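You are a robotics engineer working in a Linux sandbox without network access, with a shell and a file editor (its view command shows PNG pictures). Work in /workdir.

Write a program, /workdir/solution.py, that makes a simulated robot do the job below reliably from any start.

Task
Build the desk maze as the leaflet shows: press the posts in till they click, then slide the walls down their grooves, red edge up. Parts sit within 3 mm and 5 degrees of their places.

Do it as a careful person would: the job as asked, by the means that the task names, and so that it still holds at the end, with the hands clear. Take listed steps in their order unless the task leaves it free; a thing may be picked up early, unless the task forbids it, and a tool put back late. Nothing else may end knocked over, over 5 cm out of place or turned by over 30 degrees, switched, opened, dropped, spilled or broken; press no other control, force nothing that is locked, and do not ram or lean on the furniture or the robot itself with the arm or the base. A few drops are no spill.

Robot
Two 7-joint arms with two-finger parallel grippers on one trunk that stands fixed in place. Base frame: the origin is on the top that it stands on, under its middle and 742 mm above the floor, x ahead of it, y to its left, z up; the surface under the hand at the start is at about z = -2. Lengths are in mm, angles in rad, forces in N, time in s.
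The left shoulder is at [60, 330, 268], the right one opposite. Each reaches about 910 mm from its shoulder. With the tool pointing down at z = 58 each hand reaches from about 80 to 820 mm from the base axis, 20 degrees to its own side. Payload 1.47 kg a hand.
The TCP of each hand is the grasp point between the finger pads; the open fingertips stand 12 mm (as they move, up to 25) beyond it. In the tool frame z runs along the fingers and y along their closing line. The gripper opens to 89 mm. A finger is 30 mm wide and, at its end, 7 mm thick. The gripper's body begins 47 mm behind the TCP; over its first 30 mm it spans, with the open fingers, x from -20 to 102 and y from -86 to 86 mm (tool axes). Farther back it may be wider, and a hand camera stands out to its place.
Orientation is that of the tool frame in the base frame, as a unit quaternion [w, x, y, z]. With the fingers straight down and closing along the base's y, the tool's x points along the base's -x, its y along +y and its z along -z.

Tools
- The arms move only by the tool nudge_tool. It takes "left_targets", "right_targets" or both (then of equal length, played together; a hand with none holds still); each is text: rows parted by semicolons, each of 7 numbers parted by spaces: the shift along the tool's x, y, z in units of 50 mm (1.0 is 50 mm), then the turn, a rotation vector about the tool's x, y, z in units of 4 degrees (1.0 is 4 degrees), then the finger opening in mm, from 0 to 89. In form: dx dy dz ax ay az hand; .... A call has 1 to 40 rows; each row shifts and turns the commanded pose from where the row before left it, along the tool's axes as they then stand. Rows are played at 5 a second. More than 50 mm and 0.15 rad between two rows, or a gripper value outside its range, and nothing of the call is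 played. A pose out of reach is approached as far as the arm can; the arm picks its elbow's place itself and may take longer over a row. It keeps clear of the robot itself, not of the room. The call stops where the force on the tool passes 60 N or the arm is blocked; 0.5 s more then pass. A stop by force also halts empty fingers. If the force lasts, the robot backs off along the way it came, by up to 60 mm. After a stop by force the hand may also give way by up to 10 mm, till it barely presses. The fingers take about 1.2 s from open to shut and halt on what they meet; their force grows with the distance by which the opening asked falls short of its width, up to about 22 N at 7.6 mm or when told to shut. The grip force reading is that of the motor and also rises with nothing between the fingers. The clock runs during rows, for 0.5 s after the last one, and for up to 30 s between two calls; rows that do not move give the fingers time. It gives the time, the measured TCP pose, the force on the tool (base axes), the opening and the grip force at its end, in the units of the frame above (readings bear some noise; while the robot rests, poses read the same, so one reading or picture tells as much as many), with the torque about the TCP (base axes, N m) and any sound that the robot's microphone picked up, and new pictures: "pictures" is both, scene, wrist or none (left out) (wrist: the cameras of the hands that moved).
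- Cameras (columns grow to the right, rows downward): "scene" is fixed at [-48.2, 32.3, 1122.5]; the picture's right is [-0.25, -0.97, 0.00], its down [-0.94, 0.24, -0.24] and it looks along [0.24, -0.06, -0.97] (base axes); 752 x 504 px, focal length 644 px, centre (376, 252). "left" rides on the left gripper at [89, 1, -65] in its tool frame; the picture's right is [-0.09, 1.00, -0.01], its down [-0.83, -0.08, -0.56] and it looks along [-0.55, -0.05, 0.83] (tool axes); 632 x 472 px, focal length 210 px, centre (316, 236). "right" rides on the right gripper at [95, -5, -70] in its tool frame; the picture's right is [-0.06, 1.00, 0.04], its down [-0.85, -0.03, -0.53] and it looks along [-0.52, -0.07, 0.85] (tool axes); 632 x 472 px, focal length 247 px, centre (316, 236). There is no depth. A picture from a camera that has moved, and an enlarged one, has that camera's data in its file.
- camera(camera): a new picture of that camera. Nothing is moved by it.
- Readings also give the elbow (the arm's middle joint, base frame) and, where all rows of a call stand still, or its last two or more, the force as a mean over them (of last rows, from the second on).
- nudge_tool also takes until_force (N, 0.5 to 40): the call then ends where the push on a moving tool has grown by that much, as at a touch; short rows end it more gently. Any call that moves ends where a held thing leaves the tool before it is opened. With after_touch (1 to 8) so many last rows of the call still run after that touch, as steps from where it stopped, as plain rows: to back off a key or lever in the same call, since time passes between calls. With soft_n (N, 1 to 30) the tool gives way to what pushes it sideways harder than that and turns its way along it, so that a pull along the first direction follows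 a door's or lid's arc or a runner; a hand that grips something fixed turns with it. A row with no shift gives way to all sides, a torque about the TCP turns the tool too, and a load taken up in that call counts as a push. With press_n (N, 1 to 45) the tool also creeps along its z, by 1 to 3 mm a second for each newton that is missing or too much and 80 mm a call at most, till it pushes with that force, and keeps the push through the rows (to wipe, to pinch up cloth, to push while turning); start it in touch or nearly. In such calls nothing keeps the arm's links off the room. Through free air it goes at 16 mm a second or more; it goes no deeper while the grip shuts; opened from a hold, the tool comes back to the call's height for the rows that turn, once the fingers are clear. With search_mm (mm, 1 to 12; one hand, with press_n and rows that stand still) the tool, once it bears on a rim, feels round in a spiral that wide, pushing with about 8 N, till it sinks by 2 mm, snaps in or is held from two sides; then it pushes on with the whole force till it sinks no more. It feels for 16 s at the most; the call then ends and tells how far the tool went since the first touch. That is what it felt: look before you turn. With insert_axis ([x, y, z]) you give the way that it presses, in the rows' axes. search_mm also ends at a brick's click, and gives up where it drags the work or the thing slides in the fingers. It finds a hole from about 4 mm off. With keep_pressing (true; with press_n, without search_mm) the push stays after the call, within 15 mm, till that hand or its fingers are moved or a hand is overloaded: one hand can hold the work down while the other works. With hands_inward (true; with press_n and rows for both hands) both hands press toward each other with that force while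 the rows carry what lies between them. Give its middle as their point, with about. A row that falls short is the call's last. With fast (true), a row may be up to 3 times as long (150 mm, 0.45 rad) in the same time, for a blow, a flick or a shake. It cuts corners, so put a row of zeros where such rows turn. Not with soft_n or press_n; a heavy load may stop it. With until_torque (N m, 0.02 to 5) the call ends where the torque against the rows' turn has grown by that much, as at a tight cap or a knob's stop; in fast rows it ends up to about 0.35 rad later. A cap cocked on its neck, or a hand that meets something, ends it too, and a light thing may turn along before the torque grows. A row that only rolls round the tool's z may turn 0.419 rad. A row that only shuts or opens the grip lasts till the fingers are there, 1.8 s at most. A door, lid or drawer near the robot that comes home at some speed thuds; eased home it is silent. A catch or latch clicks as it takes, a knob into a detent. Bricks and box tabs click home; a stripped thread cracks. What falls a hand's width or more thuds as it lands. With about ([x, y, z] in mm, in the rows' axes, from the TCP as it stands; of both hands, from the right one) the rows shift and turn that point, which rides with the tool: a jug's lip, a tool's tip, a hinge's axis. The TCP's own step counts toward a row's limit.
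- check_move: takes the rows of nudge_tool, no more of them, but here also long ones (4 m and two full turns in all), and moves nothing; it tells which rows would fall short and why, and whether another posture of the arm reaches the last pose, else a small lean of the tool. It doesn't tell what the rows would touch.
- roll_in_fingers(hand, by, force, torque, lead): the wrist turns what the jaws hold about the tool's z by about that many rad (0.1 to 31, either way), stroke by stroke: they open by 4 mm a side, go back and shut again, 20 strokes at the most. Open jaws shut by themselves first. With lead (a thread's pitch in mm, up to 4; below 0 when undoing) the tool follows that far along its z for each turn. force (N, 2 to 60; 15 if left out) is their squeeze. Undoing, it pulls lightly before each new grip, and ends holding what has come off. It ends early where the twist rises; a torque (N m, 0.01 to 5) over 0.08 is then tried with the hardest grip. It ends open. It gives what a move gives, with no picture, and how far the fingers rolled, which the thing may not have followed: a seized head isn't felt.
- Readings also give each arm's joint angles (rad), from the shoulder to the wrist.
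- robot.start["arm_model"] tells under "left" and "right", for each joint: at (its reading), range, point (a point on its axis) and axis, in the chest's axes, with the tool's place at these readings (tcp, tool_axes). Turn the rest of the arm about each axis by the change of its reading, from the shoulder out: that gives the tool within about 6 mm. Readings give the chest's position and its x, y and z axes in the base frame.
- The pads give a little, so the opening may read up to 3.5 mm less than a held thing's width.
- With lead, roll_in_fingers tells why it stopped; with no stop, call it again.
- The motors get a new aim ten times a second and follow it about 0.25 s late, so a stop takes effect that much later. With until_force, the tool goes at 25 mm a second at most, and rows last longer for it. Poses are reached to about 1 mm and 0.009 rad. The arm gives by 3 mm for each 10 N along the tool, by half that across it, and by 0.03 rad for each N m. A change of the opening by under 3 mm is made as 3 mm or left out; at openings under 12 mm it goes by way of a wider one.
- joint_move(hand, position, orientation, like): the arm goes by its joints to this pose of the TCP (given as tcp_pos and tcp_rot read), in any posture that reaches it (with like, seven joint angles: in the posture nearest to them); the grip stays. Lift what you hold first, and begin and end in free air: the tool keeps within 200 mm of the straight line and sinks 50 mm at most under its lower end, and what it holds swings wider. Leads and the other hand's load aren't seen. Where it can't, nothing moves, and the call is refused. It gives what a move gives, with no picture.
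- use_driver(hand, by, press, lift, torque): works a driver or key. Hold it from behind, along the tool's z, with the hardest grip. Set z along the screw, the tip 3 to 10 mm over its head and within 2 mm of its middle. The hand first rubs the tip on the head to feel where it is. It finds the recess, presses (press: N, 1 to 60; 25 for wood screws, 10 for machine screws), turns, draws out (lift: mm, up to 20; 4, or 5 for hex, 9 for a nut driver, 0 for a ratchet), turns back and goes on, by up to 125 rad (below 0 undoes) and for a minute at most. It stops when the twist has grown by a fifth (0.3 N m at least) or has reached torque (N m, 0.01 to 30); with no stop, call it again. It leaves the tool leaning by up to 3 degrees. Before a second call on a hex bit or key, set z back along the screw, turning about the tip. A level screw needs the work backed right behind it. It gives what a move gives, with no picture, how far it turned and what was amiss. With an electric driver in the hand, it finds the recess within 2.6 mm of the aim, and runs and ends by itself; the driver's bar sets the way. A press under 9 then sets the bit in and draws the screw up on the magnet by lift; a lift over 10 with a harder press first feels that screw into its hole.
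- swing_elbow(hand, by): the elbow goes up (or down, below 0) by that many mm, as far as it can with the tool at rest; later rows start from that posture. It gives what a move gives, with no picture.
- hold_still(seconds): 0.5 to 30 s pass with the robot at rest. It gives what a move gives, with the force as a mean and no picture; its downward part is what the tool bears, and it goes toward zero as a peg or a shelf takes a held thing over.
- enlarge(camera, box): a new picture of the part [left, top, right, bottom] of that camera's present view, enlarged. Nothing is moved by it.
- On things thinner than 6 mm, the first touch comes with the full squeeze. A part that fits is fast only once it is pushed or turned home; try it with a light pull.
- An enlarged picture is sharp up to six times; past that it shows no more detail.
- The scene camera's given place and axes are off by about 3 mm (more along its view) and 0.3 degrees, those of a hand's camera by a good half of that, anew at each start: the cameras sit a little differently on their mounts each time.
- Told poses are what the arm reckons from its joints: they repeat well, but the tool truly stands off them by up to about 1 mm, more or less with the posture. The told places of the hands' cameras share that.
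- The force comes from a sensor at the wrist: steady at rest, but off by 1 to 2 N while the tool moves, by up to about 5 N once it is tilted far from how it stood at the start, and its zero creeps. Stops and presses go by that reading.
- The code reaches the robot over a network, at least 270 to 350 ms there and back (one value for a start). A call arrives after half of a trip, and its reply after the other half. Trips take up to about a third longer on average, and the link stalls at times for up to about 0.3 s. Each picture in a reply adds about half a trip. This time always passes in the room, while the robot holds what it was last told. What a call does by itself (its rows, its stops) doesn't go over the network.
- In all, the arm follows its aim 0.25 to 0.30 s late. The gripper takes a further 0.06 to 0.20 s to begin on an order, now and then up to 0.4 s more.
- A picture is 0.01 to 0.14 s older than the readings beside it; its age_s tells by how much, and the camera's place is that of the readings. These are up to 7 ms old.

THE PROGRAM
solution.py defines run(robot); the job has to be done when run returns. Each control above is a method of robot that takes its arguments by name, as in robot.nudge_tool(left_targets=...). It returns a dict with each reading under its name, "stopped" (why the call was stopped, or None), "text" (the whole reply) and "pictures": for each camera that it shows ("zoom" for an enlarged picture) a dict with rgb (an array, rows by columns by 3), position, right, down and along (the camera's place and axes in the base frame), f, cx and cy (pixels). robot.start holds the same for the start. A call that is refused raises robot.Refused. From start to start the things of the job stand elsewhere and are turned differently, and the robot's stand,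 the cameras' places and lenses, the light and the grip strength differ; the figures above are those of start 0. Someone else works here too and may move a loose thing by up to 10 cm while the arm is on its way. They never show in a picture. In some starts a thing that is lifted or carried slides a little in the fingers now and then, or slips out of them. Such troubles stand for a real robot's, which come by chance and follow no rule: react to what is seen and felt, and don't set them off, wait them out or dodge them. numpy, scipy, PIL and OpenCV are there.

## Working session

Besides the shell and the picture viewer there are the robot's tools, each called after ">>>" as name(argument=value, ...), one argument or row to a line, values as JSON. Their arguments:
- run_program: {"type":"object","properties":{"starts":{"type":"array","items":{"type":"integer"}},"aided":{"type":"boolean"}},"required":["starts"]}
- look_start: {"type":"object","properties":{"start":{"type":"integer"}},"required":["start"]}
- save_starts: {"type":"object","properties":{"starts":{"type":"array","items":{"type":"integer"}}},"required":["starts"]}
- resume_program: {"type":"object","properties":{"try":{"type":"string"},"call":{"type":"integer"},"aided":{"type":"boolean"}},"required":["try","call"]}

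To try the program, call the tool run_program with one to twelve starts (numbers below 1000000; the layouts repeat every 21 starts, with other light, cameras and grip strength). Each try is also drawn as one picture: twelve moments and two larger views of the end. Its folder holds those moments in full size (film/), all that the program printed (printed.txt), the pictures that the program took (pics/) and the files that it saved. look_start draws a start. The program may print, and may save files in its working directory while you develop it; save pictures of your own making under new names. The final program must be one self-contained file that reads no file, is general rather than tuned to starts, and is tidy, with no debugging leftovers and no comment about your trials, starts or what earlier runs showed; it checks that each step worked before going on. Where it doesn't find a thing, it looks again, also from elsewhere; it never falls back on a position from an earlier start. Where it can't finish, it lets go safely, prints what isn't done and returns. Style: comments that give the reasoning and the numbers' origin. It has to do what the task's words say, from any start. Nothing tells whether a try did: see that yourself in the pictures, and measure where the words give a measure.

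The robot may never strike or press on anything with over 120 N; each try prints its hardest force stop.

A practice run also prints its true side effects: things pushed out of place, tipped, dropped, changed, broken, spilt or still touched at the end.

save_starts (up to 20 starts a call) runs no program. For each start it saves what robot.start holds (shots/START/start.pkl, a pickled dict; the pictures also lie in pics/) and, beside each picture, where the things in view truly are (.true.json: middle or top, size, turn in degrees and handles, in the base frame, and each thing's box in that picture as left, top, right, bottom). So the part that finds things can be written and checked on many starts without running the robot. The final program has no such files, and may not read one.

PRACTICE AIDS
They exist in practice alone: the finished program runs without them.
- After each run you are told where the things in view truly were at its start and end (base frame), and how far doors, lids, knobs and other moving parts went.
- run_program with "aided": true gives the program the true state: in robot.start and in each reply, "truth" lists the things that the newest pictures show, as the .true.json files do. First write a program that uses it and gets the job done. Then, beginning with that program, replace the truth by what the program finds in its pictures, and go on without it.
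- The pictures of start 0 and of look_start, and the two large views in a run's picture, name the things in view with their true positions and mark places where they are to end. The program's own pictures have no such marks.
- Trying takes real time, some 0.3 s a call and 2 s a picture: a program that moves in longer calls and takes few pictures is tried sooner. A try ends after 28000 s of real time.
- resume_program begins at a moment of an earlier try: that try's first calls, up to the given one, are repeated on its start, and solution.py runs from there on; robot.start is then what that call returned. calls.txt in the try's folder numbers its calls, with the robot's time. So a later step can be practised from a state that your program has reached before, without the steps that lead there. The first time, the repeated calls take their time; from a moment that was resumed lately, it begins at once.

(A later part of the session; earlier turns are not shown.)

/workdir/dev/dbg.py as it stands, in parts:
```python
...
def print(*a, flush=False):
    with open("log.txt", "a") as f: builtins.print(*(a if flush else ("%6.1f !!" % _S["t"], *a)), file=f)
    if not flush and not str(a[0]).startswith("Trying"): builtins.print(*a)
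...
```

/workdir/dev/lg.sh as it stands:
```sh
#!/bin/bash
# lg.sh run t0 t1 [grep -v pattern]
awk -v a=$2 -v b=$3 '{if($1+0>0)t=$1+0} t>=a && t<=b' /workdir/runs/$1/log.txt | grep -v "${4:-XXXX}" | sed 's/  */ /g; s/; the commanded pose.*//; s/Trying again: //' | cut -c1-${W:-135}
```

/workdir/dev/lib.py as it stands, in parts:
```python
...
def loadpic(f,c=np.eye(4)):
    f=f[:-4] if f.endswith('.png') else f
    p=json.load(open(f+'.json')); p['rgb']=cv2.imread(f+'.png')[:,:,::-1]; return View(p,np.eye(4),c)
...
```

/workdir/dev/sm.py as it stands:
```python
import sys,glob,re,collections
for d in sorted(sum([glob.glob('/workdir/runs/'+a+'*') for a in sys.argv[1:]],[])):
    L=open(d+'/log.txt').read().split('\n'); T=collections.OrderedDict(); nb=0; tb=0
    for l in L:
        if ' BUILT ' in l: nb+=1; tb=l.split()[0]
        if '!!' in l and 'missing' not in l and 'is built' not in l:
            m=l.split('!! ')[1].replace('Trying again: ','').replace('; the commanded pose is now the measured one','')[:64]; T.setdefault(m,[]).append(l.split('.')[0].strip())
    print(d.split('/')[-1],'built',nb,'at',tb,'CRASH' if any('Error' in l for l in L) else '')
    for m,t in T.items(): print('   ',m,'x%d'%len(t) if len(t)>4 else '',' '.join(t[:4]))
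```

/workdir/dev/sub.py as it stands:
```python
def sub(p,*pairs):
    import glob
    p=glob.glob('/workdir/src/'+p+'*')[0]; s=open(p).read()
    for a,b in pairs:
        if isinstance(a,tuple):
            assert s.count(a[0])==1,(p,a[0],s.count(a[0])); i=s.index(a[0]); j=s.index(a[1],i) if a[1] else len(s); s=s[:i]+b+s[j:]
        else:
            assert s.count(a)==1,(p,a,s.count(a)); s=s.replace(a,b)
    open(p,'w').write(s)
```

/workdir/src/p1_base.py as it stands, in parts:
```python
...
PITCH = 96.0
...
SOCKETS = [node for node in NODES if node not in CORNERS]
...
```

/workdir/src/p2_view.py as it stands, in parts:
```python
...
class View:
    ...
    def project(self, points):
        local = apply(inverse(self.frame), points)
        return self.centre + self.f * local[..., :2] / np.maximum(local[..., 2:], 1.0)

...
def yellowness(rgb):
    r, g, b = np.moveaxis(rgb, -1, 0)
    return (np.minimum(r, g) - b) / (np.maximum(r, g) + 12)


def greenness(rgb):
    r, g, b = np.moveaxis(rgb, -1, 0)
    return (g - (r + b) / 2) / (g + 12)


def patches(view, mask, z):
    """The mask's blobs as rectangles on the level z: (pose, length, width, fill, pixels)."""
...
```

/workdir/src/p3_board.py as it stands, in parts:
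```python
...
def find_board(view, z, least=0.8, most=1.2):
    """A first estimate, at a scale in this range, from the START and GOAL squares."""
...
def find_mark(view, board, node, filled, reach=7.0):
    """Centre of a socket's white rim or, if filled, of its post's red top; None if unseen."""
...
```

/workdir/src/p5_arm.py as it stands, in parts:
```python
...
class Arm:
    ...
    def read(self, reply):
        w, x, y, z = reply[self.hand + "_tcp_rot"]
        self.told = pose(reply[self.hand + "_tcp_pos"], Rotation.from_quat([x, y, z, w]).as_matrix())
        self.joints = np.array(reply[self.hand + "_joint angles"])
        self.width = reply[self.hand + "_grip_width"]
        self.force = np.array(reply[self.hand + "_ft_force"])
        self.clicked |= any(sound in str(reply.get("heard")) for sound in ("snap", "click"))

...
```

```bash
cd /workdir/runs/049_start241; cat printed.txt | cut -c1-200; ls pics | head -80; cut -c1-160 log.txt | head -30; cat ../../dev/lib.py; cat ../../dev/tile.py; cd ../../dev; python sm.py 049
```

```text
Not finished: too few sockets are to be seen.
Posts missing: [(1, 0), (2, 0), (0, 1), (1, 1), (2, 1), (3, 1), (1, 2), (2, 2)]
Walls missing: all
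000_left.json
000_left.png
000_right.json
000_right.png
000_scene.json
000_scene.png
001_left.json
001_left.png
002_right.json
002_right.png
008_left.json
008_left.png
010_left.json
010_left.png
013_left.json
013_left.png
017_right.json
017_right.png
019_right.json
019_right.png
022_right.json
022_right.png
026_left.json
026_left.png
028_left.json
028_left.png
031_left.json
031_left.png
040_right.json
040_right.png
042_right.json
042_right.png
045_right.json
045_right.png
054_left.json
054_left.png
056_left.json
056_left.png
059_left.json
059_left.png
068_right.json
068_right.png
070_right.json
070_right.png
073_right.json
073_right.png
082_left.json
082_left.png
084_left.json
084_left.png
087_left.json
087_left.png
096_right.json
096_right.png
098_right.json
098_right.png
100_right.json
100_right.png
109_left.json
109_left.png
111_left.json
111_left.png
114_left.json
114_left.png
122_right.json
122_right.png
124_right.json
124_right.png
127_right.json
127_right.png
  86.4 !! Trying again: too few sockets are to be seen
 139.2 !! Trying again: too few sockets are to be seen
 191.6 !! Trying again: too few sockets are to be seen
 242.0 CRASH Traceback (most recent call last):
  File "solution.py", line 2180, in run
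    builder.build()
    ~~~~~~~~~~~~~^^
  File "solution.py", line 2150, in build
    self.survey()
    ~~~~~~~~~~~^^
  File "solution.py", line 1610, in survey
    board = self.retry(lambda attempt: self.calibrate(board, views, attempt))
  File "solution.py", line 1623, in retry
    return step(attempts - 1)
  File "solution.py", line 1610, in <lambda>
    board = self.retry(lambda attempt: self.calibrate(board, views, attempt))
                                       ~~~~~~~~~~~~~~^^^^^^^^^^^^^^^^^^^^^^^
  File "solution.py", line 1641, in calibrate
    board, corrections = calibrate(close, board, touched)
                         ~~~~~~~~~^^^^^^^^^^^^^^^^^^^^^^^
  File "solution.py", line 389, in calibrate
    raise Trouble("too few sockets are to be seen")
<run_path>.Trouble: too few sockets are to be seen
 
 242.0 !! Not finished: too few sockets are to be seen.
 242.0 !! Posts missing: [(1, 0), (2, 0), (0, 1), (1, 1), (2, 1), (3, 1), (1, 2), (2, 2)]
 242.0 !! Walls missing: all
import glob,pickle,sys,time,json
for _f in sorted(glob.glob('/workdir/src/p*.py')): exec(compile(open(_f).read(),_f,'exec'))
np.set_printoptions(precision=2,suppress=True,linewidth=170)
def data(s):
    L=pickle.load(open(f'/workdir/data/s{s}.pkl','rb')); V={}
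    for k,p in L.items():
        if isinstance(p,dict):
            v=View(p); v.hand=k.split('_')[0]; v.tool=pose(*p['tcp']); V[k]=v
            v.screens=[(v.tool,b) for b in finger_boxes(89)] if 'finger_boxes' in globals() else [(v.tool,box(32,(s*43,s*62),(-50,13))) for s in(1,-1)]
    return L,V
def calib(s):
    L,V=data(s); z=np.mean([L[h+'_touch'][0][2] for h in HANDS])-fingertip(30)
    b=find_board(V['right_p1'],z) or find_board(V['left_p1'],z) or find_board(V['left_v1'],z)
    vs=[V[h+k] for h in HANDS for k in('_c0','_c180')]
    b,c=calibrate(vs,b,{h:L[h+'_touch'][0][2]-fingertip(30) if s!=36 else 7.5 for h in HANDS}); r=getattr(calibrate,'rms',0)
    for v in V.values(): v.frame=c[v.hand][0]@v.told@c[v.hand][1]
    return L,V,b,c,r
def loadpic(f,c=np.eye(4)):
    f=f[:-4] if f.endswith('.png') else f
    p=json.load(open(f+'.json')); p['rgb']=cv2.imread(f+'.png')[:,:,::-1]; return View(p,np.eye(4),c)
def tile(ims,cols,out):
    h=max(i.shape[0] for i in ims); w=max(i.shape[1] for i in ims)
    ims=[cv2.copyMakeBorder(np.ascontiguousarray(np.clip(i,0,255).astype(np.uint8)[:,:,::-1]),0,h-i.shape[0],0,w-i.shape[1],0) for i in ims]
    while len(ims)%cols: ims.append(ims[0]*0)
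    cv2.imwrite(out,np.vstack([np.hstack(ims[k:k+cols]) for k in range(0,len(ims),cols)]))
def rayv(v,uv):
    f=(np.array(uv,float)-v.centre)/v.f; return unit(v.frame[:3,:2]@f+v.frame[:3,2])
def tri(*obs):
    A=np.zeros((3,3));b=np.zeros(3)
    for v,uv in obs:
        d=rayv(v,uv);M=np.eye(3)-np.outer(d,d);A+=M;b+=M@v.eye
    return np.linalg.solve(A,b)
def draw(v,shape,frame,solids=(),im=None,col=None):
    im=np.ascontiguousarray(v.rgb.copy()) if im is None else im
    p,n,r=shape.outline(v,frame,solids)
    for q,rr in zip(v.project(apply(frame,p)),r):
        cv2.circle(im,(int(round(q[0]*8)),int(round(q[1]*8))),10,col or ((0,255,255) if rr else (0,0,255)),-1,cv2.LINE_AA,3)
    return im
class FakeArm:
    def __init__(s,st,h): s.hand=h; s.chain=Chain(st,h); s.part=None; s.joints=s.chain.rest; s.width=12; s.refused=[]; s.tool=s.chain.tool
    solids=Arm.solids
def fake(s):
    D=pickle.load(open('/workdir/data/desks.pkl','rb'))[s]; d=Desk.__new__(Desk); b=d.board=Board(*D['numbers'])
    d.shapes={"post":post_shape(b.scale),"wall":wall_shape(b.scale)}; d.built={"post":list(CORNERS),"wall":[]}; d.stand=D['stand']; d.leaflet=D['leaflet']; d.mat=Mat(b); d.mat.seen=D['seen']; d.back=find_back(d.mat)
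    T=pickle.load(open(f'/workdir/data/s{s}.pkl','rb'))['truth']; d.loose=[]
    for t in T:
        if t['name']=='short wall': p=Part(d.shapes['wall'],shift(*t['centre'][:2],b.table+18*b.scale)@turn(z=t['yaw']*DEG)); p.rating=1; d.loose.append(p)
    for k,f,r in D['loose']:
        if k=='post' and r>0.24: p=Part(d.shapes['post'],f); p.rating=r; d.loose.append(p)
    st=pickle.load(open('/workdir/shots/0/start.pkl','rb')); pl=Planner({h:FakeArm(st,h) for h in HANDS}); pl.desk=d
    return d,pl
def load(f):
    d,kind,scale,frame,what,*rest=pickle.load(open(f,'rb')); v=View.__new__(View); v.__dict__.update(d); v.rgb=cv2.imdecode(d['rgb'],1)[:,:,::-1].astype(np.float32)
    key=kind,round(scale,4)
    if key not in _SH: _SH[key]=(post_shape if kind=='post' else wall_shape)(scale)
    return v,_SH[key],frame,what,rest
_SH={}
def draw(v,shape,frame,text=''):
    im=np.ascontiguousarray(v.rgb.copy()); p,n,k=shape.edges(v,frame)
    for q,kk in zip(v.project(apply(frame,p)),k): cv2.circle(im,(int(round(q[0]*8)),int(round(q[1]*8))),10,[(0,0,255),(255,0,255),(0,255,255)][kk],-1,cv2.LINE_AA,3)
    cv2.putText(im,text,(4,22),0,0.8,(255,255,0),2); return im
def log(*a,**k): pass
def _desk(D):
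    d = Desk.__new__(Desk); b = d.board = Board(*D["numbers"]); d.shapes = {"post": post_shape(b.scale), "wall": wall_shape(b.scale)}
    d.built, d.stand, d.leaflet, d.dismissed = D["built"], D["stand"], D["leaflet"], []
    d.mat = Mat(b); sh = d.mat.seen.shape; d.mat.__dict__.update(D["mat"]); d.mat.seen = np.unpackbits(d.mat.seen)[:sh[0] * sh[1]].reshape(sh) > 0
    d.back = find_back(d.mat); d.loose = [Part(d.shapes[k], f, x) for k, f, x in D["loose"]]
    return d
import sys,cv2,numpy as np
out=sys.argv[1]; cols=int(sys.argv[2]); sc=float(sys.argv[3]); ims=[]
for f in sys.argv[4:]:
    im=cv2.imread(f); im=cv2.resize(im,None,fx=sc,fy=sc,interpolation=cv2.INTER_AREA if sc<1 else cv2.INTER_CUBIC)
    cv2.putText(im,f.split('/')[-1][:-4],(4,14),0,0.45,(0,255,255),1); ims.append(im)
h=max(i.shape[0] for i in ims); w=max(i.shape[1] for i in ims)
ims=[cv2.copyMakeBorder(i,0,h-i.shape[0],0,w-i.shape[1],0) for i in ims]
while len(ims)%cols: ims.append(ims[0]*0)
cv2.imwrite(out,np.vstack([np.hstack(ims[k:k+cols]) for k in range(0,len(ims),cols)]))
049_start231 built 20 at 1560.1 
    the fingers have missed the post  144 749
    there is no post where one was seen  396
049_start232 built 20 at 1696.5 
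    the fingers have missed the post  213
    stopped (left hand): the held thing left the tool  410
    A post has slipped out of the left hand.  412
    stopped in row 3 (right hand): the held thing left the tool  552
    A post has slipped out of the right hand.  554
    there is no post where one was seen  681 718
049_start233 built 20 at 1551.7 
    the wall has turned in the fingers  1490
049_start234 built 20 at 1493.3 
    the fingers have missed the post  145
    stopped (left hand): the held thing left the tool  467
    A post has slipped out of the left hand.  468
    there is no post where one was seen  614
049_start241 built 0 at 0 
    too few sockets are to be seen  86 139 191
    Not finished: too few sockets are to be seen.  242
049_start243 built 20 at 1597.0 
    stopped (left hand): the held thing left the tool  576
    A post has slipped out of the left hand.  578
049_start244 built 20 at 1486.3 
    there is no wall where one was seen  1411
049_start246 built 20 at 1647.3 
    the fingers came down on something  834 869
049_start248 built 20 at 1431.4 
049_start249 built 20 at 1734.6 
    there is no post where one was seen  414 957 1041
049_start250 built 20 at 2217.7 
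    the second hand has missed the part  1564 1581
049_start256 built 20 at 1696.5 
    the fingers have missed the post  137
    there is no post where one was seen  149
    the right hand cannot get down to a post  810 913
```

```bash
cd /workdir/dev; P=../runs/049_start241/pics; python tile.py ../view/a.png 3 0.9 $P/026_left.png $P/028_left.png $P/031_left.png $P/040_right.png $P/042_right.png $P/045_right.png; cat > t50.py <<'EOF'
from lib import *
P='/workdir/runs/049_start241/pics/'
fs=sorted(glob.glob(P+'*_[lr]*.png'))
for f in fs[4:]:
    v=loadpic(f)
    b=find_board(v,9.0)
    print(f[-13:], None if b is None else b.numbers, None if b is None else [find_mark(v,b,n,False) is not None for n in SOCKETS])
EOF
python t50.py
```

```text
/008_left.png None None
/010_left.png None None
/013_left.png None None
017_right.png [305.56 -53.49   9.    -1.75   1.02] [True, True, True, True, True, True, True, True]
019_right.png [305.4  -50.27   9.    -1.75   1.02] [True, True, True, True, True, True, True, True]
022_right.png None None
/026_left.png [306.61 -46.39   9.    -1.75   1.05] [True, True, True, True, True, True, True, True]
/028_left.png [307.17 -44.83   9.    -1.75   1.05] [True, True, True, True, True, True, True, True]
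/031_left.png None None
040_right.png [302.94 -47.     9.    -1.75   1.02] [True, True, True, True, True, True, True, True]
042_right.png [303.65 -44.81   9.    -1.75   1.03] [True, True, True, True, True, True, True, True]
045_right.png [307.6  -46.15   9.    -1.75   1.02] [True, True, True, True, True, True, True, True]
/054_left.png [306.55 -45.99   9.    -1.75   1.05] [True, True, True, True, True, True, True, True]
/056_left.png [307.03 -44.88   9.    -1.75   1.05] [True, True, True, True, True, True, True, True]
/059_left.png None None
068_right.png [302.73 -46.82   9.    -1.75   1.02] [True, True, True, True, True, True, True, True]
070_right.png [303.83 -44.61   9.    -1.75   1.03] [True, True, True, True, True, True, True, True]
073_right.png [307.53 -46.53   9.    -1.75   1.03] [True, True, True, True, True, True, True, True]
/082_left.png [306.59 -46.4    9.    -1.75   1.05] [True, True, True, True, True, True, True, True]
/084_left.png [306.75 -44.64   9.    -1.75   1.05] [True, True, True, True, True, True, True, True]
/087_left.png None None
096_right.png [303.   -46.6    9.    -1.75   1.02] [True, True, True, True, True, True, True, True]
098_right.png [303.96 -44.68   9.    -1.75   1.03] [True, True, True, True, True, True, True, True]
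100_right.png [307.45 -46.52   9.    -1.75   1.03] [True, True, True, True, True, True, True, True]
/109_left.png [306.53 -45.97   9.    -1.75   1.05] [True, True, True, True, True, True, True, True]
/111_left.png [306.69 -45.16   9.    -1.75   1.04] [True, True, True, True, True, True, True, True]
/114_left.png None None
122_right.png [303.11 -46.24   9.    -1.75   1.03] [True, True, True, True, True, True, True, True]
124_right.png [303.83 -44.46   9.    -1.75   1.03] [True, True, True, True, True, True, True, True]
127_right.png [307.6  -46.66   9.    -1.75   1.03] [True, True, True, True, True, True, True, True]
```

View /workdir/view/a.png

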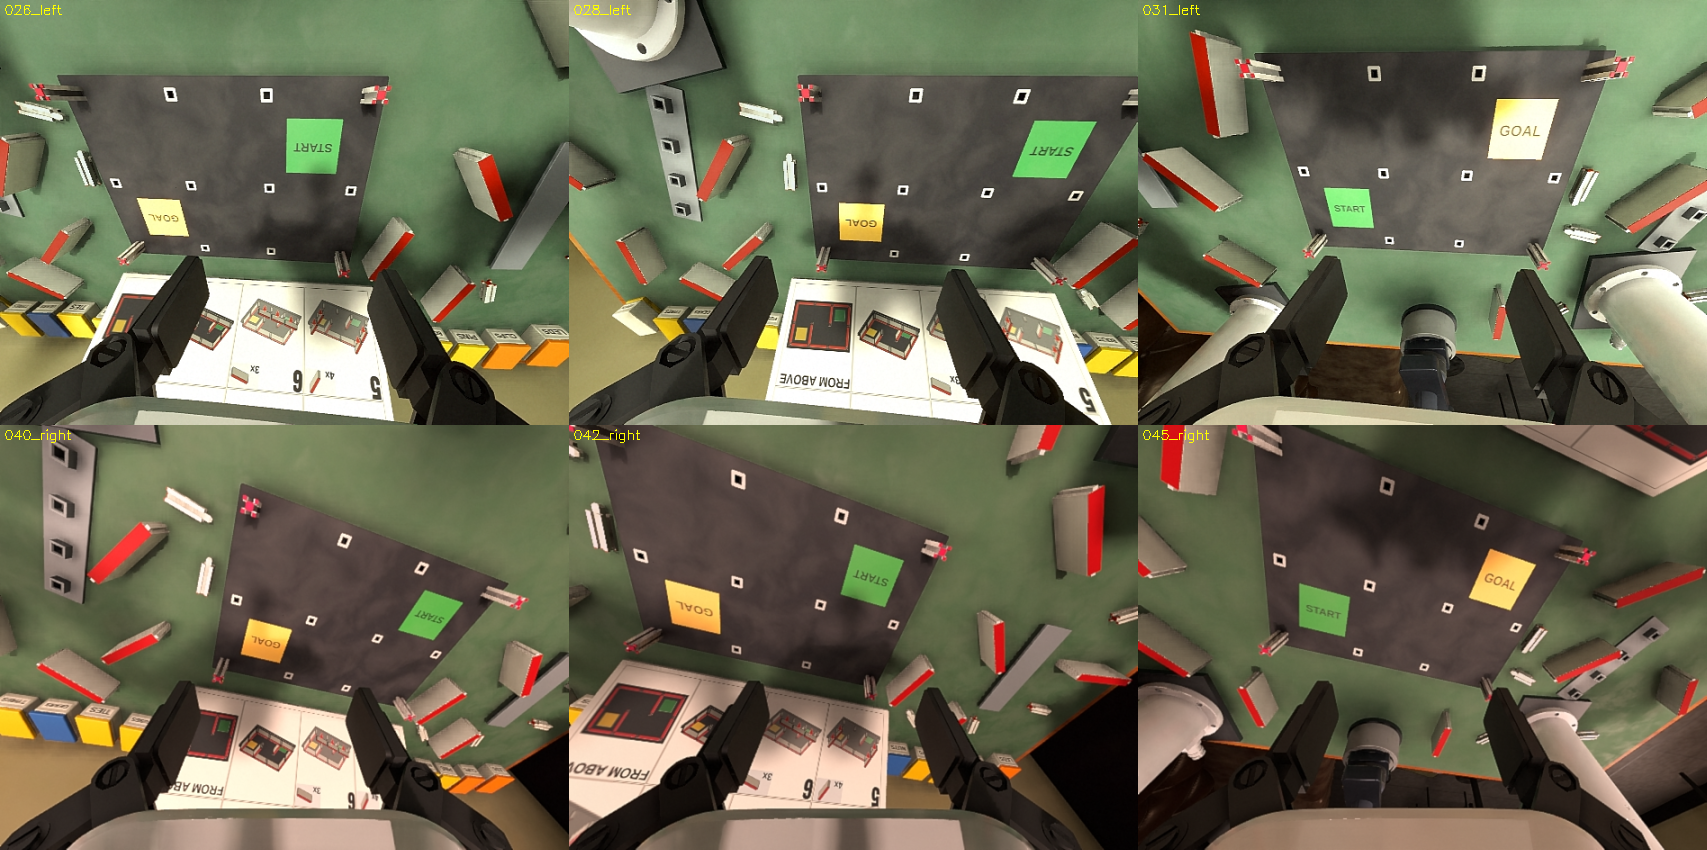

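```bash
cd /workdir/dev; cat > ed.py <<'EOF'
from sub import sub
sub('p3',
('''    def squares(colour):
        return [(frame, (a + b) / 2) for level in (0.15, 0.25, 0.35)
                for frame, a, b, fill, _ in patches(view, colour(smooth) > level, z)
''','''    # In glare, red and green reach the top of their range and the yellow pales to white.
    green, yellow = greenness(smooth), np.maximum(yellowness(smooth), smooth[..., :2].min(2) > 240)

    def squares(colour):
        return [(frame, (a + b) / 2) for level in (0.15, 0.25, 0.35)
                for frame, a, b, fill, _ in patches(view, colour > level, z)
'''),
('''    smooth = cv2.GaussianBlur(view.rgb, (0, 0), 0.8)

    # In glare''','''    smooth = cv2.GaussianBlur(view.rgb, (0, 0), 0.8)
    # In glare'''),
('squares(greenness), squares(yellowness)','squares(green), squares(yellow)'),
('''find_mark(view, guess, node, False)) for node in SOCKETS]''','''find_mark(view, guess, node, False, reach=PITCH / 4)) for node in SOCKETS]'''))
EOF
python ed.py; python t50.py | head -12; cat > t51.py <<'EOF'
from lib import *
import importlib
old={}
for f in sorted(glob.glob('/workdir/src_bak7/p[123]*.py')): exec(open(f).read(),old)
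P='/workdir/runs/049_start241/pics/'
b0=find_board(loadpic(P+'019_right.png'),16.0); print(b0.numbers)
v=loadpic(P+'031_left.png'); g=find_board(v,9.0)
for r in (7,24): print(r,[None if (m:=find_mark(v,b0,n,False,r)) is None else (v.project(m)-v.project(find_mark(v,g,n,False))).round(2).tolist() for n in SOCKETS])
# regression over all survey pictures
import os
from multiprocessing import Pool
def one(run):
    out=[]
    fs=[f for f in sorted(glob.glob(run+'/pics/0[0-4]?_[lr]*.png'))][4:16]
    for f in fs:
        v=loadpic(f); a=old['find_board'](v,10.0); b=find_board(v,10.0)
        if (a is None)!=(b is None) or a is not None and np.abs((a.numbers-b.numbers)*[1,1,1,100,100]).max()>1.0: out.append((f[-32:],None if a is None else a.numbers,None if b is None else b.numbers))
        if b is not None and f in fs[-6:]:
            for n in SOCKETS:
                p,q=find_mark(v,b,n,False),find_mark(v,b,n,False,24)
                if (p is None)!=(q is None) or p is not None and np.abs(p-q).max()>0.08: out.append((f[-32:],n,p,q))
    return len(fs),out
runs=sorted(glob.glob('/workdir/runs/0[34][0-9]_start*'))
with Pool(4) as p: R=p.map(one,runs)
print(sum(r[0] for r in R),'pictures')
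for _,o in R:
    for x in o: print(*x)
EOF
time python t51.py
```

```text
/008_left.png [304.83 -46.04   9.    -1.75   1.04] [True, True, True, True, True, True, True, True]
/010_left.png [305.45 -46.51   9.    -1.75   1.04] [True, True, True, True, True, True, True, True]
/013_left.png None None
017_right.png [305.56 -53.49   9.    -1.75   1.02] [True, True, True, True, True, True, True, True]
019_right.png [305.4  -50.27   9.    -1.75   1.02] [True, True, True, True, True, True, True, True]
022_right.png None None
/026_left.png [306.61 -46.39   9.    -1.75   1.05] [True, True, True, True, True, True, True, True]
/028_left.png [307.17 -44.83   9.    -1.75   1.05] [True, True, True, True, True, True, True, True]
/031_left.png [304.54 -45.14   9.    -1.75   1.05] [True, True, True, True, True, True, True, True]
040_right.png [302.94 -47.     9.    -1.75   1.02] [True, True, True, True, True, True, True, True]
042_right.png [303.65 -44.81   9.    -1.75   1.03] [True, True, True, True, True, True, True, True]
045_right.png [307.6  -46.15   9.    -1.75   1.02] [True, True, True, True, True, True, True, True]
[305.35 -55.    16.    -1.75   1.  ]
7 [None, None, None, None, None, [0.25, 0.0], None, None]
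24 [[-0.0, 0.0], [0.0, 0.0], [-0.0, -0.0], [-0.0, -0.0], [-0.0, 0.01], [0.0, -0.01], [-0.0, -0.0], [-0.0, -0.0]]
1008 pictures
s/032_start116/pics/031_left.png None [340.46  35.73  10.    -1.69   0.96]
s/033_start127/pics/026_left.png None [359.71  -5.43  10.    -1.68   1.  ]
s/033_start127/pics/031_left.png None [356.11  -5.31  10.    -1.69   0.99]
s/033_start136/pics/031_left.png None [307.44 -46.3   10.    -1.75   1.04]
s/037_start138/pics/008_left.png None [329.39  11.57  10.    -1.5    1.07]
s/038_start207/pics/010_left.png None [366.21  40.6   10.    -1.59   1.01]
s/041_start211/pics/033_left.png None [358.93  -5.05  10.    -1.68   0.97]
s/041_start212/pics/008_left.png [353.49  56.9   10.    -1.58   1.02] [353.5   58.21  10.    -1.58   1.01]
s/041_start220/pics/030_left.png None [305.42 -46.65  10.    -1.75   1.05]
s/041_start229/pics/007_left.png None [323.3   53.24  10.    -1.46   1.1 ]
s/041_start229/pics/030_left.png None [321.94  58.39  10.    -1.46   1.11]
s/041_start235/pics/009_left.png None [327.87 -47.57  10.    -1.71   1.08]
s/049_start232/pics/008_left.png None [359.95 -15.37  10.    -1.68   1.  ]
s/049_start232/pics/031_left.png None [356.56  -3.29  10.    -1.67   1.01]
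s/049_start241/pics/008_left.png None [304.82 -44.47  10.    -1.75   1.03]
s/049_start241/pics/010_left.png None [305.44 -45.58  10.    -1.75   1.04]
s/049_start241/pics/031_left.png None [304.85 -45.25  10.    -1.75   1.04]
real	0m57.014s
user	1m49.160s
sys	0m2.994s
```

```bash
cd /workdir/dev; grep -n "BUILT" ../runs/049_start250/log.txt | awk '{print $2,$4,$5}' | tr '\n' ';'; echo; W=170 ./lg.sh 049_start250 1480 1720
```

```text
186.5 post (1,0);252.5 post (2,0);322.2 post (0,1);402.4 post (1,1);477.4 post (2,1);641.5 post (3,1);BUILT (1,2) ;BUILT (2,2) ;BUILT ((1,0),(1,1)) ;BUILT ((2,1),(2,2)) ;BUILT ((0,2),(1,2)) ;BUILT ((1,2),(2,2)) ;BUILT ((2,2),(3,2)) ;BUILT ((0,0),(0,1)) ;BUILT ((3,0),(3,1)) ;BUILT ((0,1),(0,2)) ;BUILT ((3,1),(3,2)) ;BUILT ((0,0),(1,0)) ;BUILT ((1,0),(2,0)) ;BUILT ((2,0),(3,0)) ;
1494.6 search post [347.8 392.7 -6.88] 1 0 ([374.5 475.0],[327.2 232.7],[407.8 237.7],[376.6 423.6],[143.7 283.1],[220.7 221.2],[144.3 345.8]) d067
1494.6 examine post [377.4 470.6 1.80] [2.88 -4.35 2.19] [-0.99 -0.12 -0.08] 0.84 d068
1494.6 examine post [303.2 227.9 -0.39] [-24.0 -4.79 -10.8] [-1.00 -0.00 -0.00] 0.30 d069
1494.6 examine post [403.3 238.3 -0.39] [-4.50 0.62 -10.8] [-1.00 -0.00 -0.00] 0.23 d070
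1494.6 fetch post [377.4 470.6 1.80] left 2.19 (False,1,0.00,0.00,-15,6.00) 0 [-0.41 -0.32 -0.00 2.66 0.00 0.80 0.25] 
1523.2 examine post [375.8 470.1 3.57] [-1.59 -0.51 1.77] [-0.97 0.00 -0.25] 0.79 d071
1523.2 take left 2.19 (False,1,0.00,0.00,-15,6.00) 0 
1543.6 gripped -1.37 13.10 12.98 [-0.04 0.68 -0.85] 
1550.2 inspect post [-0.15 -0.58 -0.12] [-0.01 0.06 0.07] 0.38 d072
1550.2 SLID post [2.97 -0.57 -1.75] [-0.02 10.4 0.13] 0.60 d073
1561.1 taken 14.50 [0.31 -0.01 0.29] [-0.19 -0.17 0.13] 
1564.3 !! the second hand has missed the part
1569.8 inspect post [0.30 0.31 0.65] [-0.01 0.10 0.08] 0.56 d074
1578.5 taken 14.50 [0.28 0.97 0.05] [-0.06 0.16 -0.03] 
1581.5 !! the second hand has missed the part
1587.2 inspect post [-0.24 0.08 0.18] [-0.01 -0.02 0.09] 0.62 d075
1595.8 taken 14.00 [-0.06 0.40 0.11] [-0.05 0.18 0.26] 
1607.9 inspect post [1.41 0.68 1.47] [-0.03 -0.21 0.03] 0.71 d076
1607.9 SLID post [3.38 0.71 -0.35] [-0.02 -2.27 0.06] 0.88 d077
1612.5 felt 0.55 
1612.5 inspect post [-0.58 -0.57 0.52] [-0.02 0.56 0.06] 0.88 d078
1612.5 socket (2,2) right [-0.13 0.32 0.00] 
1618.6 settled [0.19 0.00 10.7] [-0.00 -0.29 -0.14] 
1620.9 lowered [-0.01 0.00 1.76] [0.00 0.40 1.00] 
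1623.2 pressed 18.00 False [0.25 0.21 1.77] [-0.60 0.40 1.30] 
1625.4 pressed 30.00 False [0.67 0.26 1.24] [-5.30 -5.30 23.6] 
1627.6 pressed 42.00 True [0.25 -0.34 0.57] [-1.70 -1.30 1.40] 
1631.0 sits [-0.64 -0.32 -0.32] 
1631.0 BUILT post (2,2) 
1631.0 fetch wall [307.8 313.4 12.6] left 0.50 (False,0,0.00,0.00,0,6.00) 0 [0.07 -0.69 -0.00 2.92 0.00 0.92 -1.90] 
1647.3 examine wall [308.1 312.9 12.7] [0.30 -0.54 0.13] [0.00 0.00 1.00] 0.82 d079
1647.3 take left 0.50 (False,0,0.00,0.00,0,6.00) 0 
1661.7 gripped -0.41 13.10 12.98 [-0.28 0.21 -0.20] 
1667.3 inspect wall [0.09 0.27 0.05] [-0.05 0.07 0.18] 0.79 d080
1667.3 tops ((1,0),(1,1)) left [-0.33 -0.40 0.00] [-0.53 -0.42 0.00] 
1672.3 inspect wall [0.72 -0.27 -0.09] [-0.04 0.10 0.04] 0.75 d081
1672.3 near True [-0.66 -0.31 0.00] 
1674.7 settled [-0.34 0.29 40.6] [0.21 0.23 -0.17] 
1679.3 lowered [-0.19 -0.18 0.06] [-0.50 -0.70 -0.50] 
1682.7 sits 60 60 
1682.7 BUILT wall ((1,0),(1,1)) 
1682.7 fetch wall [333.2 -178.0 12.6] right 0.63 (False,0,0.00,0.00,0,6.00) 0 [0.51 -0.40 0.00 2.73 -0.00 0.82 1.26] 
1694.1 examine wall [333.4 -178.4 12.6] [-0.26 -0.54 0.04] [0.00 0.00 1.00] 0.92 d082
1694.1 take right 0.63 (False,0,0.00,0.00,0,6.00) 0 
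1708.6 gripped -0.96 13.10 12.98 [0.14 0.35 -0.54] 
1713.9 inspect wall [-0.01 0.44 -0.07] [-0.08 0.03 0.17] 0.82 d083
1713.9 tops ((2,1),(2,2)) right [-0.42 0.15 0.00] [-0.03 0.28 0.00] 
1719.1 inspect wall [0.10 -0.28 -0.22] [-0.06 0.04 0.07] 0.81 d084
1719.1 near True [-0.40 -0.14 0.00] 
```

```bash
cd /workdir/dev; W=230 ./lg.sh 049_start250 477 1500 | grep -v "examine" | head -70; for r in ../runs/*; do s=${r##*start}; if [ $((s%21)) = 19 ]; then echo $r $(grep -c search $r/log.txt 2>/dev/null) $(tail -1 $r/printed.txt | cut -c1-50); fi; done
```

```text
 477.4 sits [0.16 0.13 -0.32] 
 477.4 BUILT post (2,1) 
 477.4 fetch post [217.1 363.6 -0.39] left 6.65 (False,1,-0.26,0.00,15,6.00) 0 [-0.14 -0.72 0.00 2.90 -0.04 1.22 -0.12] 
 501.9 take left 6.41 (False,1,-0.26,0.00,0,6.00) 0 
 528.7 gripped -1.47 12.90 12.98 [-0.18 0.45 -1.05] 
 530.8 set down [127.3 57.7 21.4] 
 542.8 fetch post [170.0 -276.1 -0.39] right 11.66 (True,1,-0.44,0.00,0,6.00) 0 [0.39 -0.74 -0.00 2.91 0.02 1.40 0.03] 
 559.3 fetch post [171.9 -272.8 -0.36] right 8.73 (False,0,-0.61,0.00,-8,6.00) 0 [0.95 -0.83 0.37 2.99 -0.14 1.40 -0.71] 
 571.3 take right 7.61 (False,0,-0.61,0.00,-8,6.00) 0 
 594.1 gripped 1.07 12.90 12.98 [0.33 -0.38 0.99] 
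 600.4 inspect post [0.25 0.33 -0.16] [0.04 -0.15 0.16] 0.82 d024
 611.6 taken 13.10 [-0.15 0.03 0.27] [0.03 -0.02 -0.09] 
 621.7 inspect post [-0.28 -0.15 -0.71] [-0.03 0.31 0.03] 0.84 d025
 626.1 felt 0.50 
 626.1 inspect post [0.16 0.01 0.50] [-0.05 0.24 0.03] 0.86 d026
 626.1 socket (3,1) left [0.23 -0.13 0.00] 
 632.2 settled [0.26 -0.01 10.3] [-0.06 -0.12 -0.01] 
 634.1 lowered [-0.27 -0.29 1.33] [-0.20 0.10 -0.60] 
 636.2 pressed 18.00 False [-0.10 -0.28 1.14] [-3.40 3.90 15.1] 
 638.3 pressed 30.00 True [-0.17 0.04 -0.15] [-0.50 0.50 -0.50] 
 641.5 sits [-0.14 0.05 -0.32] 
 641.5 BUILT post (3,1) 
 641.5 fetch post [120.9 57.7 -0.39] right 6.99 (False,1,-0.14,0.00,15,6.00) 0 [1.31 -0.08 -0.00 2.42 0.18 0.85 1.19] 
 659.7 take right 6.84 (False,1,-0.14,0.00,15,6.00) 0 
 681.8 gripped -1.33 12.90 12.98 [0.86 0.22 -1.11] 
 683.9 set down [120.9 77.1 20.1] 
 698.8 fetch post [120.9 57.7 -0.39] right 7.55 (False,1,-0.14,0.00,15,6.00) 2 [1.43 0.03 0.00 2.27 -0.02 0.98 -0.13] 
 709.1 take right 7.26 (False,1,-0.14,0.00,15,6.00) 2 
 731.6 gripped -0.43 12.90 12.98 [-0.51 -0.02 -0.61] 
 733.7 set down [120.9 76.3 20.6] 
 744.5 fetch post [120.9 57.7 -0.39] right 7.95 (False,1,-0.14,0.00,15,6.00) 2 [1.43 0.03 0.00 2.27 -0.02 0.98 -0.13] 
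 753.4 take right 8.12 (False,1,-0.14,0.00,15,6.00) 2 
 776.6 gripped -0.52 12.90 12.98 [-0.08 0.46 0.39] 
 778.8 set down [120.9 76.7 21.6] 
 789.4 fetch post [120.9 57.7 -0.39] left 8.24 (False,1,-0.14,-0.21,15,6.00) 0 [1.38 -0.76 -0.11 2.99 -0.01 0.79 2.67] 
 804.5 take left 8.23 (False,1,-0.14,-0.21,15,6.00) 0 
 827.7 gripped 0.82 13.10 12.98 [0.26 0.50 1.14] 
 829.8 set down [139.9 57.7 22.4] 
 842.4 fetch post [120.9 57.7 -0.39] right 6.99 (False,1,-0.14,0.00,15,6.00) 0 [1.31 -0.08 -0.00 2.42 0.18 0.85 1.19] 
 855.2 take right 6.78 (False,1,-0.14,0.00,15,6.00) 0 
 876.5 gripped 1.16 12.90 12.98 [0.56 0.40 1.58] 
 878.6 set down [120.9 76.8 22.8] 
 893.3 fetch post [120.9 57.7 -0.39] right 7.55 (False,1,-0.14,0.00,15,6.00) 2 [1.43 0.03 0.00 2.27 -0.02 0.98 -0.13] 
 902.7 take right 7.65 (False,1,-0.14,0.00,15,6.00) 2 
 926.0 gripped -0.42 12.90 12.98 [0.13 0.78 0.90] 
 928.1 set down [120.9 77.1 22.2] 
 939.1 fetch post [120.9 57.7 -0.39] right 7.95 (False,1,-0.14,0.00,15,6.00) 2 [1.43 0.03 0.00 2.27 -0.02 0.98 -0.13] 
 949.2 take right 7.73 (False,1,-0.14,0.00,15,6.00) 2 
 971.7 gripped 0.37 12.90 12.98 [0.48 0.85 1.19] 
 973.8 set down [120.9 77.1 22.4] 
 984.6 fetch post [120.9 57.7 -0.39] left 8.24 (False,1,-0.14,-0.21,15,6.00) 0 [1.38 -0.76 -0.11 2.99 -0.01 0.79 2.67] 
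1000.1 take left 8.24 (False,1,-0.14,-0.21,15,6.00) 0 
1022.8 gripped -1.59 12.90 12.98 [0.22 0.75 -1.37] 
1024.9 set down [140.1 57.7 19.9] 
1037.3 fetch post [120.9 57.7 -0.39] right 6.99 (False,1,-0.14,0.00,15,6.00) 0 [1.31 -0.08 -0.00 2.42 0.18 0.85 1.19] 
1049.9 take right 6.33 (False,1,-0.14,0.00,15,6.00) 0 
1070.2 gripped 1.06 12.90 12.98 [1.06 0.64 1.68] 
1072.2 set down [120.9 77.4 22.9] 
1086.7 fetch post [120.9 57.7 -0.39] right 7.55 (False,1,-0.14,0.00,15,6.00) 2 [1.43 0.03 0.00 2.27 -0.02 0.98 -0.13] 
1097.1 take right 7.64 (False,1,-0.14,0.00,15,6.00) 2 
1119.6 gripped -1.72 12.90 12.98 [0.21 0.58 -0.30] 
1121.8 set down [120.9 76.9 20.9] 
1132.7 fetch post [120.9 57.7 -0.39] right 7.95 (False,1,-0.14,0.00,15,6.00) 2 [1.43 0.03 0.00 2.27 -0.02 0.98 -0.13] 
1141.7 take right 7.82 (False,1,-0.14,0.00,15,6.00) 2 
1163.5 gripped 0.67 12.90 12.98 [0.07 0.37 1.19] 
1165.5 set down [142.9 27.9 22.4] 
1183.1 fetch post [124.0 27.9 -0.39] left 6.10 (False,1,-0.14,0.00,15,6.00) 0 [1.24 -0.36 -0.01 2.69 0.17 0.87 1.12] 
1192.4 take left 6.10 (False,1,-0.14,0.00,15,6.00) 0 
1211.0 gripped -1.73 12.90 12.98 [0.66 0.10 -1.52] 
1213.0 set down [143.2 27.9 19.7] 
../runs/010_start40
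../runs/028_start103 0 The right hand stays where it is: there is no free
../runs/031_start124 6 The maze is built.
../runs/033_start145 0 ValueError: not enough values to unpack (expected
../runs/037_start145 8 The maze is built.
../runs/038_start208 17 Walls missing: [((2, 0), (3, 0))]
../runs/039_start208 0 [(69.2, -3.9), (71.4, -5.7), (74.2, -5.6), (77.1,
../runs/040_start208 0 The maze is built.
../runs/041_start208 13 The maze is built.
../runs/041_start229 9 The maze is built.
../runs/049_start250 6 The maze is built.
```

```bash
cd /workdir/dev; P=../runs/049_start250; python tile.py ../view/a.png 3 0.9 $P/d067.jpg $P/d068.jpg $P/d071.jpg $P/d072.jpg $P/d073.jpg $P/d077.jpg
```

```text
(no output)
```

View /workdir/view/a.png

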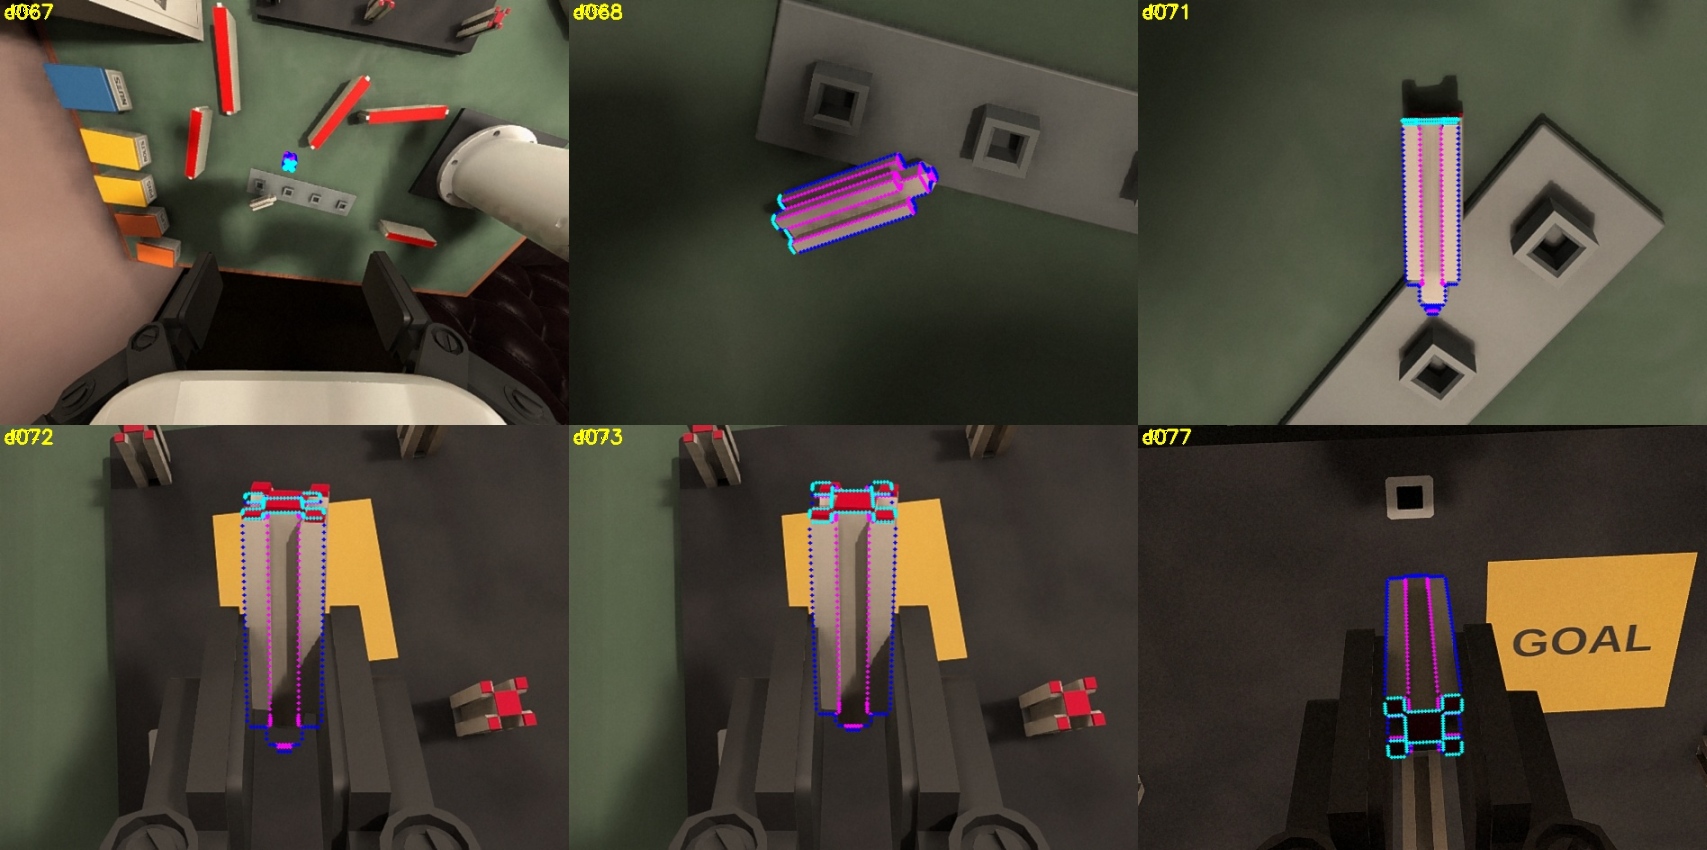

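```bash
cd /workdir/dev; W=200 ./lg.sh 049_start250 1200 1500 | grep -v "examine" | cut -c1-150 | head -40; cat t42.py; ls ../runs/049_start250/state*; grep -n "def _dump" -A22 dbg.py | cut -c1-220; for r in ../runs/0[34]*; do n=$(grep -c "set down" $r/log.txt 2>/dev/null); [ "${n:-0}" -ge 3 ] && echo $r $n; done
```

```text
1211.0 gripped -1.73 12.90 12.98 [0.66 0.10 -1.52] 
1213.0 set down [143.2 27.9 19.7] 
1224.0 fetch post [124.0 27.9 -0.39] right 6.21 (False,1,-0.14,0.00,15,6.00) 0 [1.28 -0.17 -0.00 2.52 0.18 0.85 1.16] 
1234.1 take right 6.21 (False,1,-0.14,0.00,15,6.00) 0 
1253.2 gripped 0.67 12.90 12.98 [0.39 0.49 1.19] 
1255.2 set down [317.3 -241.8 22.4] 
1268.3 fetch post [303.9 -255.2 -0.39] right 0.91 (False,0,0.00,0.00,-15,6.00) 0 [0.27 -0.72 0.00 2.93 0.00 0.93 2.62] 
1274.7 take right 0.91 (False,0,0.00,0.00,-15,6.00) 0 
1291.0 gripped -1.06 12.90 12.98 [0.41 0.35 -1.05] 
1296.6 inspect post [0.66 0.25 0.11] [0.00 -0.34 0.01] 0.74 d041
1307.7 taken 12.90 [-0.03 -0.15 -0.26] [-0.07 0.21 0.15] 
1317.5 inspect post [-0.35 -0.34 -0.85] [-0.02 0.45 -0.00] 0.79 d042
1321.9 felt -0.06 
1321.9 inspect post [0.01 0.12 -0.06] [-0.03 0.25 0.01] 0.81 d043
1321.9 socket (1,2) left [-0.27 0.15 0.00] 
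1327.9 settled [0.12 0.57 10.9] [0.02 -0.07 0.06] 
1330.1 lowered [-0.03 0.17 1.16] [0.00 0.40 0.60] 
1332.2 pressed 18.00 False [-0.04 -0.03 1.16] [-0.20 0.50 1.00] 
1334.5 pressed 30.00 True [-0.65 -0.18 0.26] [-7.60 4.20 25.7] 
1338.3 sits [-0.46 0.16 -0.32] 
1338.3 BUILT post (1,2) 
1349.9 search post [309.2 -13.4 -6.88] 1 0 ([368.4 6.33],[383.4 -38.1],[419.9 -48.5],[350.2 142.0],[363.0 -80.7],[380.2 194.5],[425.5 71.3],[363.2 214
1379.6 search post [294.8 125.9 -6.88] 1 0 ([342.7 216.8],[368.0 -42.3],[392.5 -40.2],[121.8 275.8],[402.6 -11.0],[463.4 -53.0]) d049
1410.9 search post [482.4 -35.7 -6.88] 1 0 ([383.5 -38.1],[428.7 -63.2],[338.4 146.6],[355.9 -1.56],[360.1 -79.8],[583.0 -174.2],[454.6 -231.3]) d054
1441.0 search post [459.8 183.1 -6.88] 1 0 ([440.0 4.66],[406.0 -37.9],[375.1 -41.3]) d059
1463.3 search post [415.4 -263.8 -6.88] 1 0 ([580.5 -185.6],[396.6 -509.0],[607.9 -422.0],[429.8 -284.3],[394.8 -298.7],[349.6 -327.5],[352.9 -55.3],[
1494.6 search post [347.8 392.7 -6.88] 1 0 ([374.5 475.0],[327.2 232.7],[407.8 237.7],[376.6 423.6],[143.7 283.1],[220.7 221.2],[144.3 345.8]) d067
1494.6 fetch post [377.4 470.6 1.80] left 2.19 (False,1,0.00,0.00,-15,6.00) 0 [-0.41 -0.32 -0.00 2.66 0.00 0.80 0.25] 
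from lib import *
from lib import _desk
d=_desk(pickle.load(open(sorted(glob.glob('/workdir/runs/046_start222/state*'))[-1],'rb')))
st=pickle.load(open('/workdir/shots/0/start.pkl','rb')); pl=Planner({h:FakeArm(st,h) for h in HANDS}); pl.desk=d
v,sh,fr,_,_=load('/workdir/runs/046_start222/d050.pkl'); d.loose=d.parts('wall'); p=Part(d.shapes['post'],fr); d.loose.append(p)
B=inverse(d.board.frame); print('post in board',(B@fr)[:3,3],(B@fr)[:3,2],'slab',d.slab()[1].ravel()); print('leaflet',(B@d.leaflet[0])[:3],d.leaflet[1].ravel())
if __name__=='__main__':
    for c,n,w in pl.escapes(p)[:8]: print(round(c,1),n,w)
    print([ (n,max(np.linalg.norm(w) for c,m,w in pl.escapes(p) if m==n).round()) for n in (0,12)])
../runs/049_start250/state0186.pkl
../runs/049_start250/state0252.pkl
../runs/049_start250/state0322.pkl
../runs/049_start250/state0402.pkl
../runs/049_start250/state0477.pkl
../runs/049_start250/state0641.pkl
../runs/049_start250/state1338.pkl
../runs/049_start250/state1631.pkl
../runs/049_start250/state1682.pkl
../runs/049_start250/state1729.pkl
../runs/049_start250/state1772.pkl
../runs/049_start250/state1820.pkl
../runs/049_start250/state1868.pkl
../runs/049_start250/state1916.pkl
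../runs/049_start250/state1960.pkl
../runs/049_start250/state2009.pkl
../runs/049_start250/state2056.pkl
../runs/049_start250/state2099.pkl
../runs/049_start250/state2147.pkl
../runs/049_start250/state2217.pkl
56:def _dump(b):
57-    d = b.desk
58-    return dict(numbers=d.board.numbers, built=copy.deepcopy(d.built), loose=[(p.shape.kind, p.frame, p.distance) for p in d.loose], stand=d.stand, leaflet=d.leaflet,
59-                mat=dict(d.mat.__dict__, seen=np.packbits(d.mat.seen)), plan=b.plan, arms={h: (a.offset, a.mount) for h, a in b.arms.items()})
60-def _desk(D):
61-    d = Desk.__new__(Desk); b = d.board = Board(*D["numbers"]); d.shapes = {"post": post_shape(b.scale), "wall": wall_shape(b.scale)}
62-    d.built, d.stand, d.leaflet, d.dismissed = D["built"], D["stand"], D["leaflet"], []
63-    d.mat = Mat(b); sh = d.mat.seen.shape; d.mat.__dict__.update(D["mat"]); d.mat.seen = np.unpackbits(d.mat.seen)[:sh[0] * sh[1]].reshape(sh) > 0
64-    d.back = find_back(d.mat); d.loose = [Part(d.shapes[k], f, x) for k, f, x in D["loose"]]
65-    return d
66-_put = Builder.put
67-def _put2(self, kind, place):
68-    import pickle
69-    if place in self.desk.built[kind]: return
70-    _put(self, kind, place); pickle.dump(_dump(self), open("state%04d.pkl" % _S["t"], "wb"))
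71-Builder.put = _put2
72-def _restore(b, f):
73-    import pickle
74-    D = pickle.load(open(f, "rb")) if isinstance(f, str) else pickle.loads(f); b.desk = b.planner.desk = _desk(D); b.plan = D["plan"]
75-    for h, a in b.arms.items(): a.offset, a.mount = D["arms"][h]
../runs/031_start130 4
../runs/032_start115 27
../runs/032_start116 3
../runs/032_start151 4
../runs/033_start128 3
../runs/033_start144 9
../runs/037_start138 3
../runs/037_start145 4
../runs/038_start208 15
../runs/038_start214 4
../runs/046_start235 4
../runs/049_start250 14
../runs/049_start256 4
```

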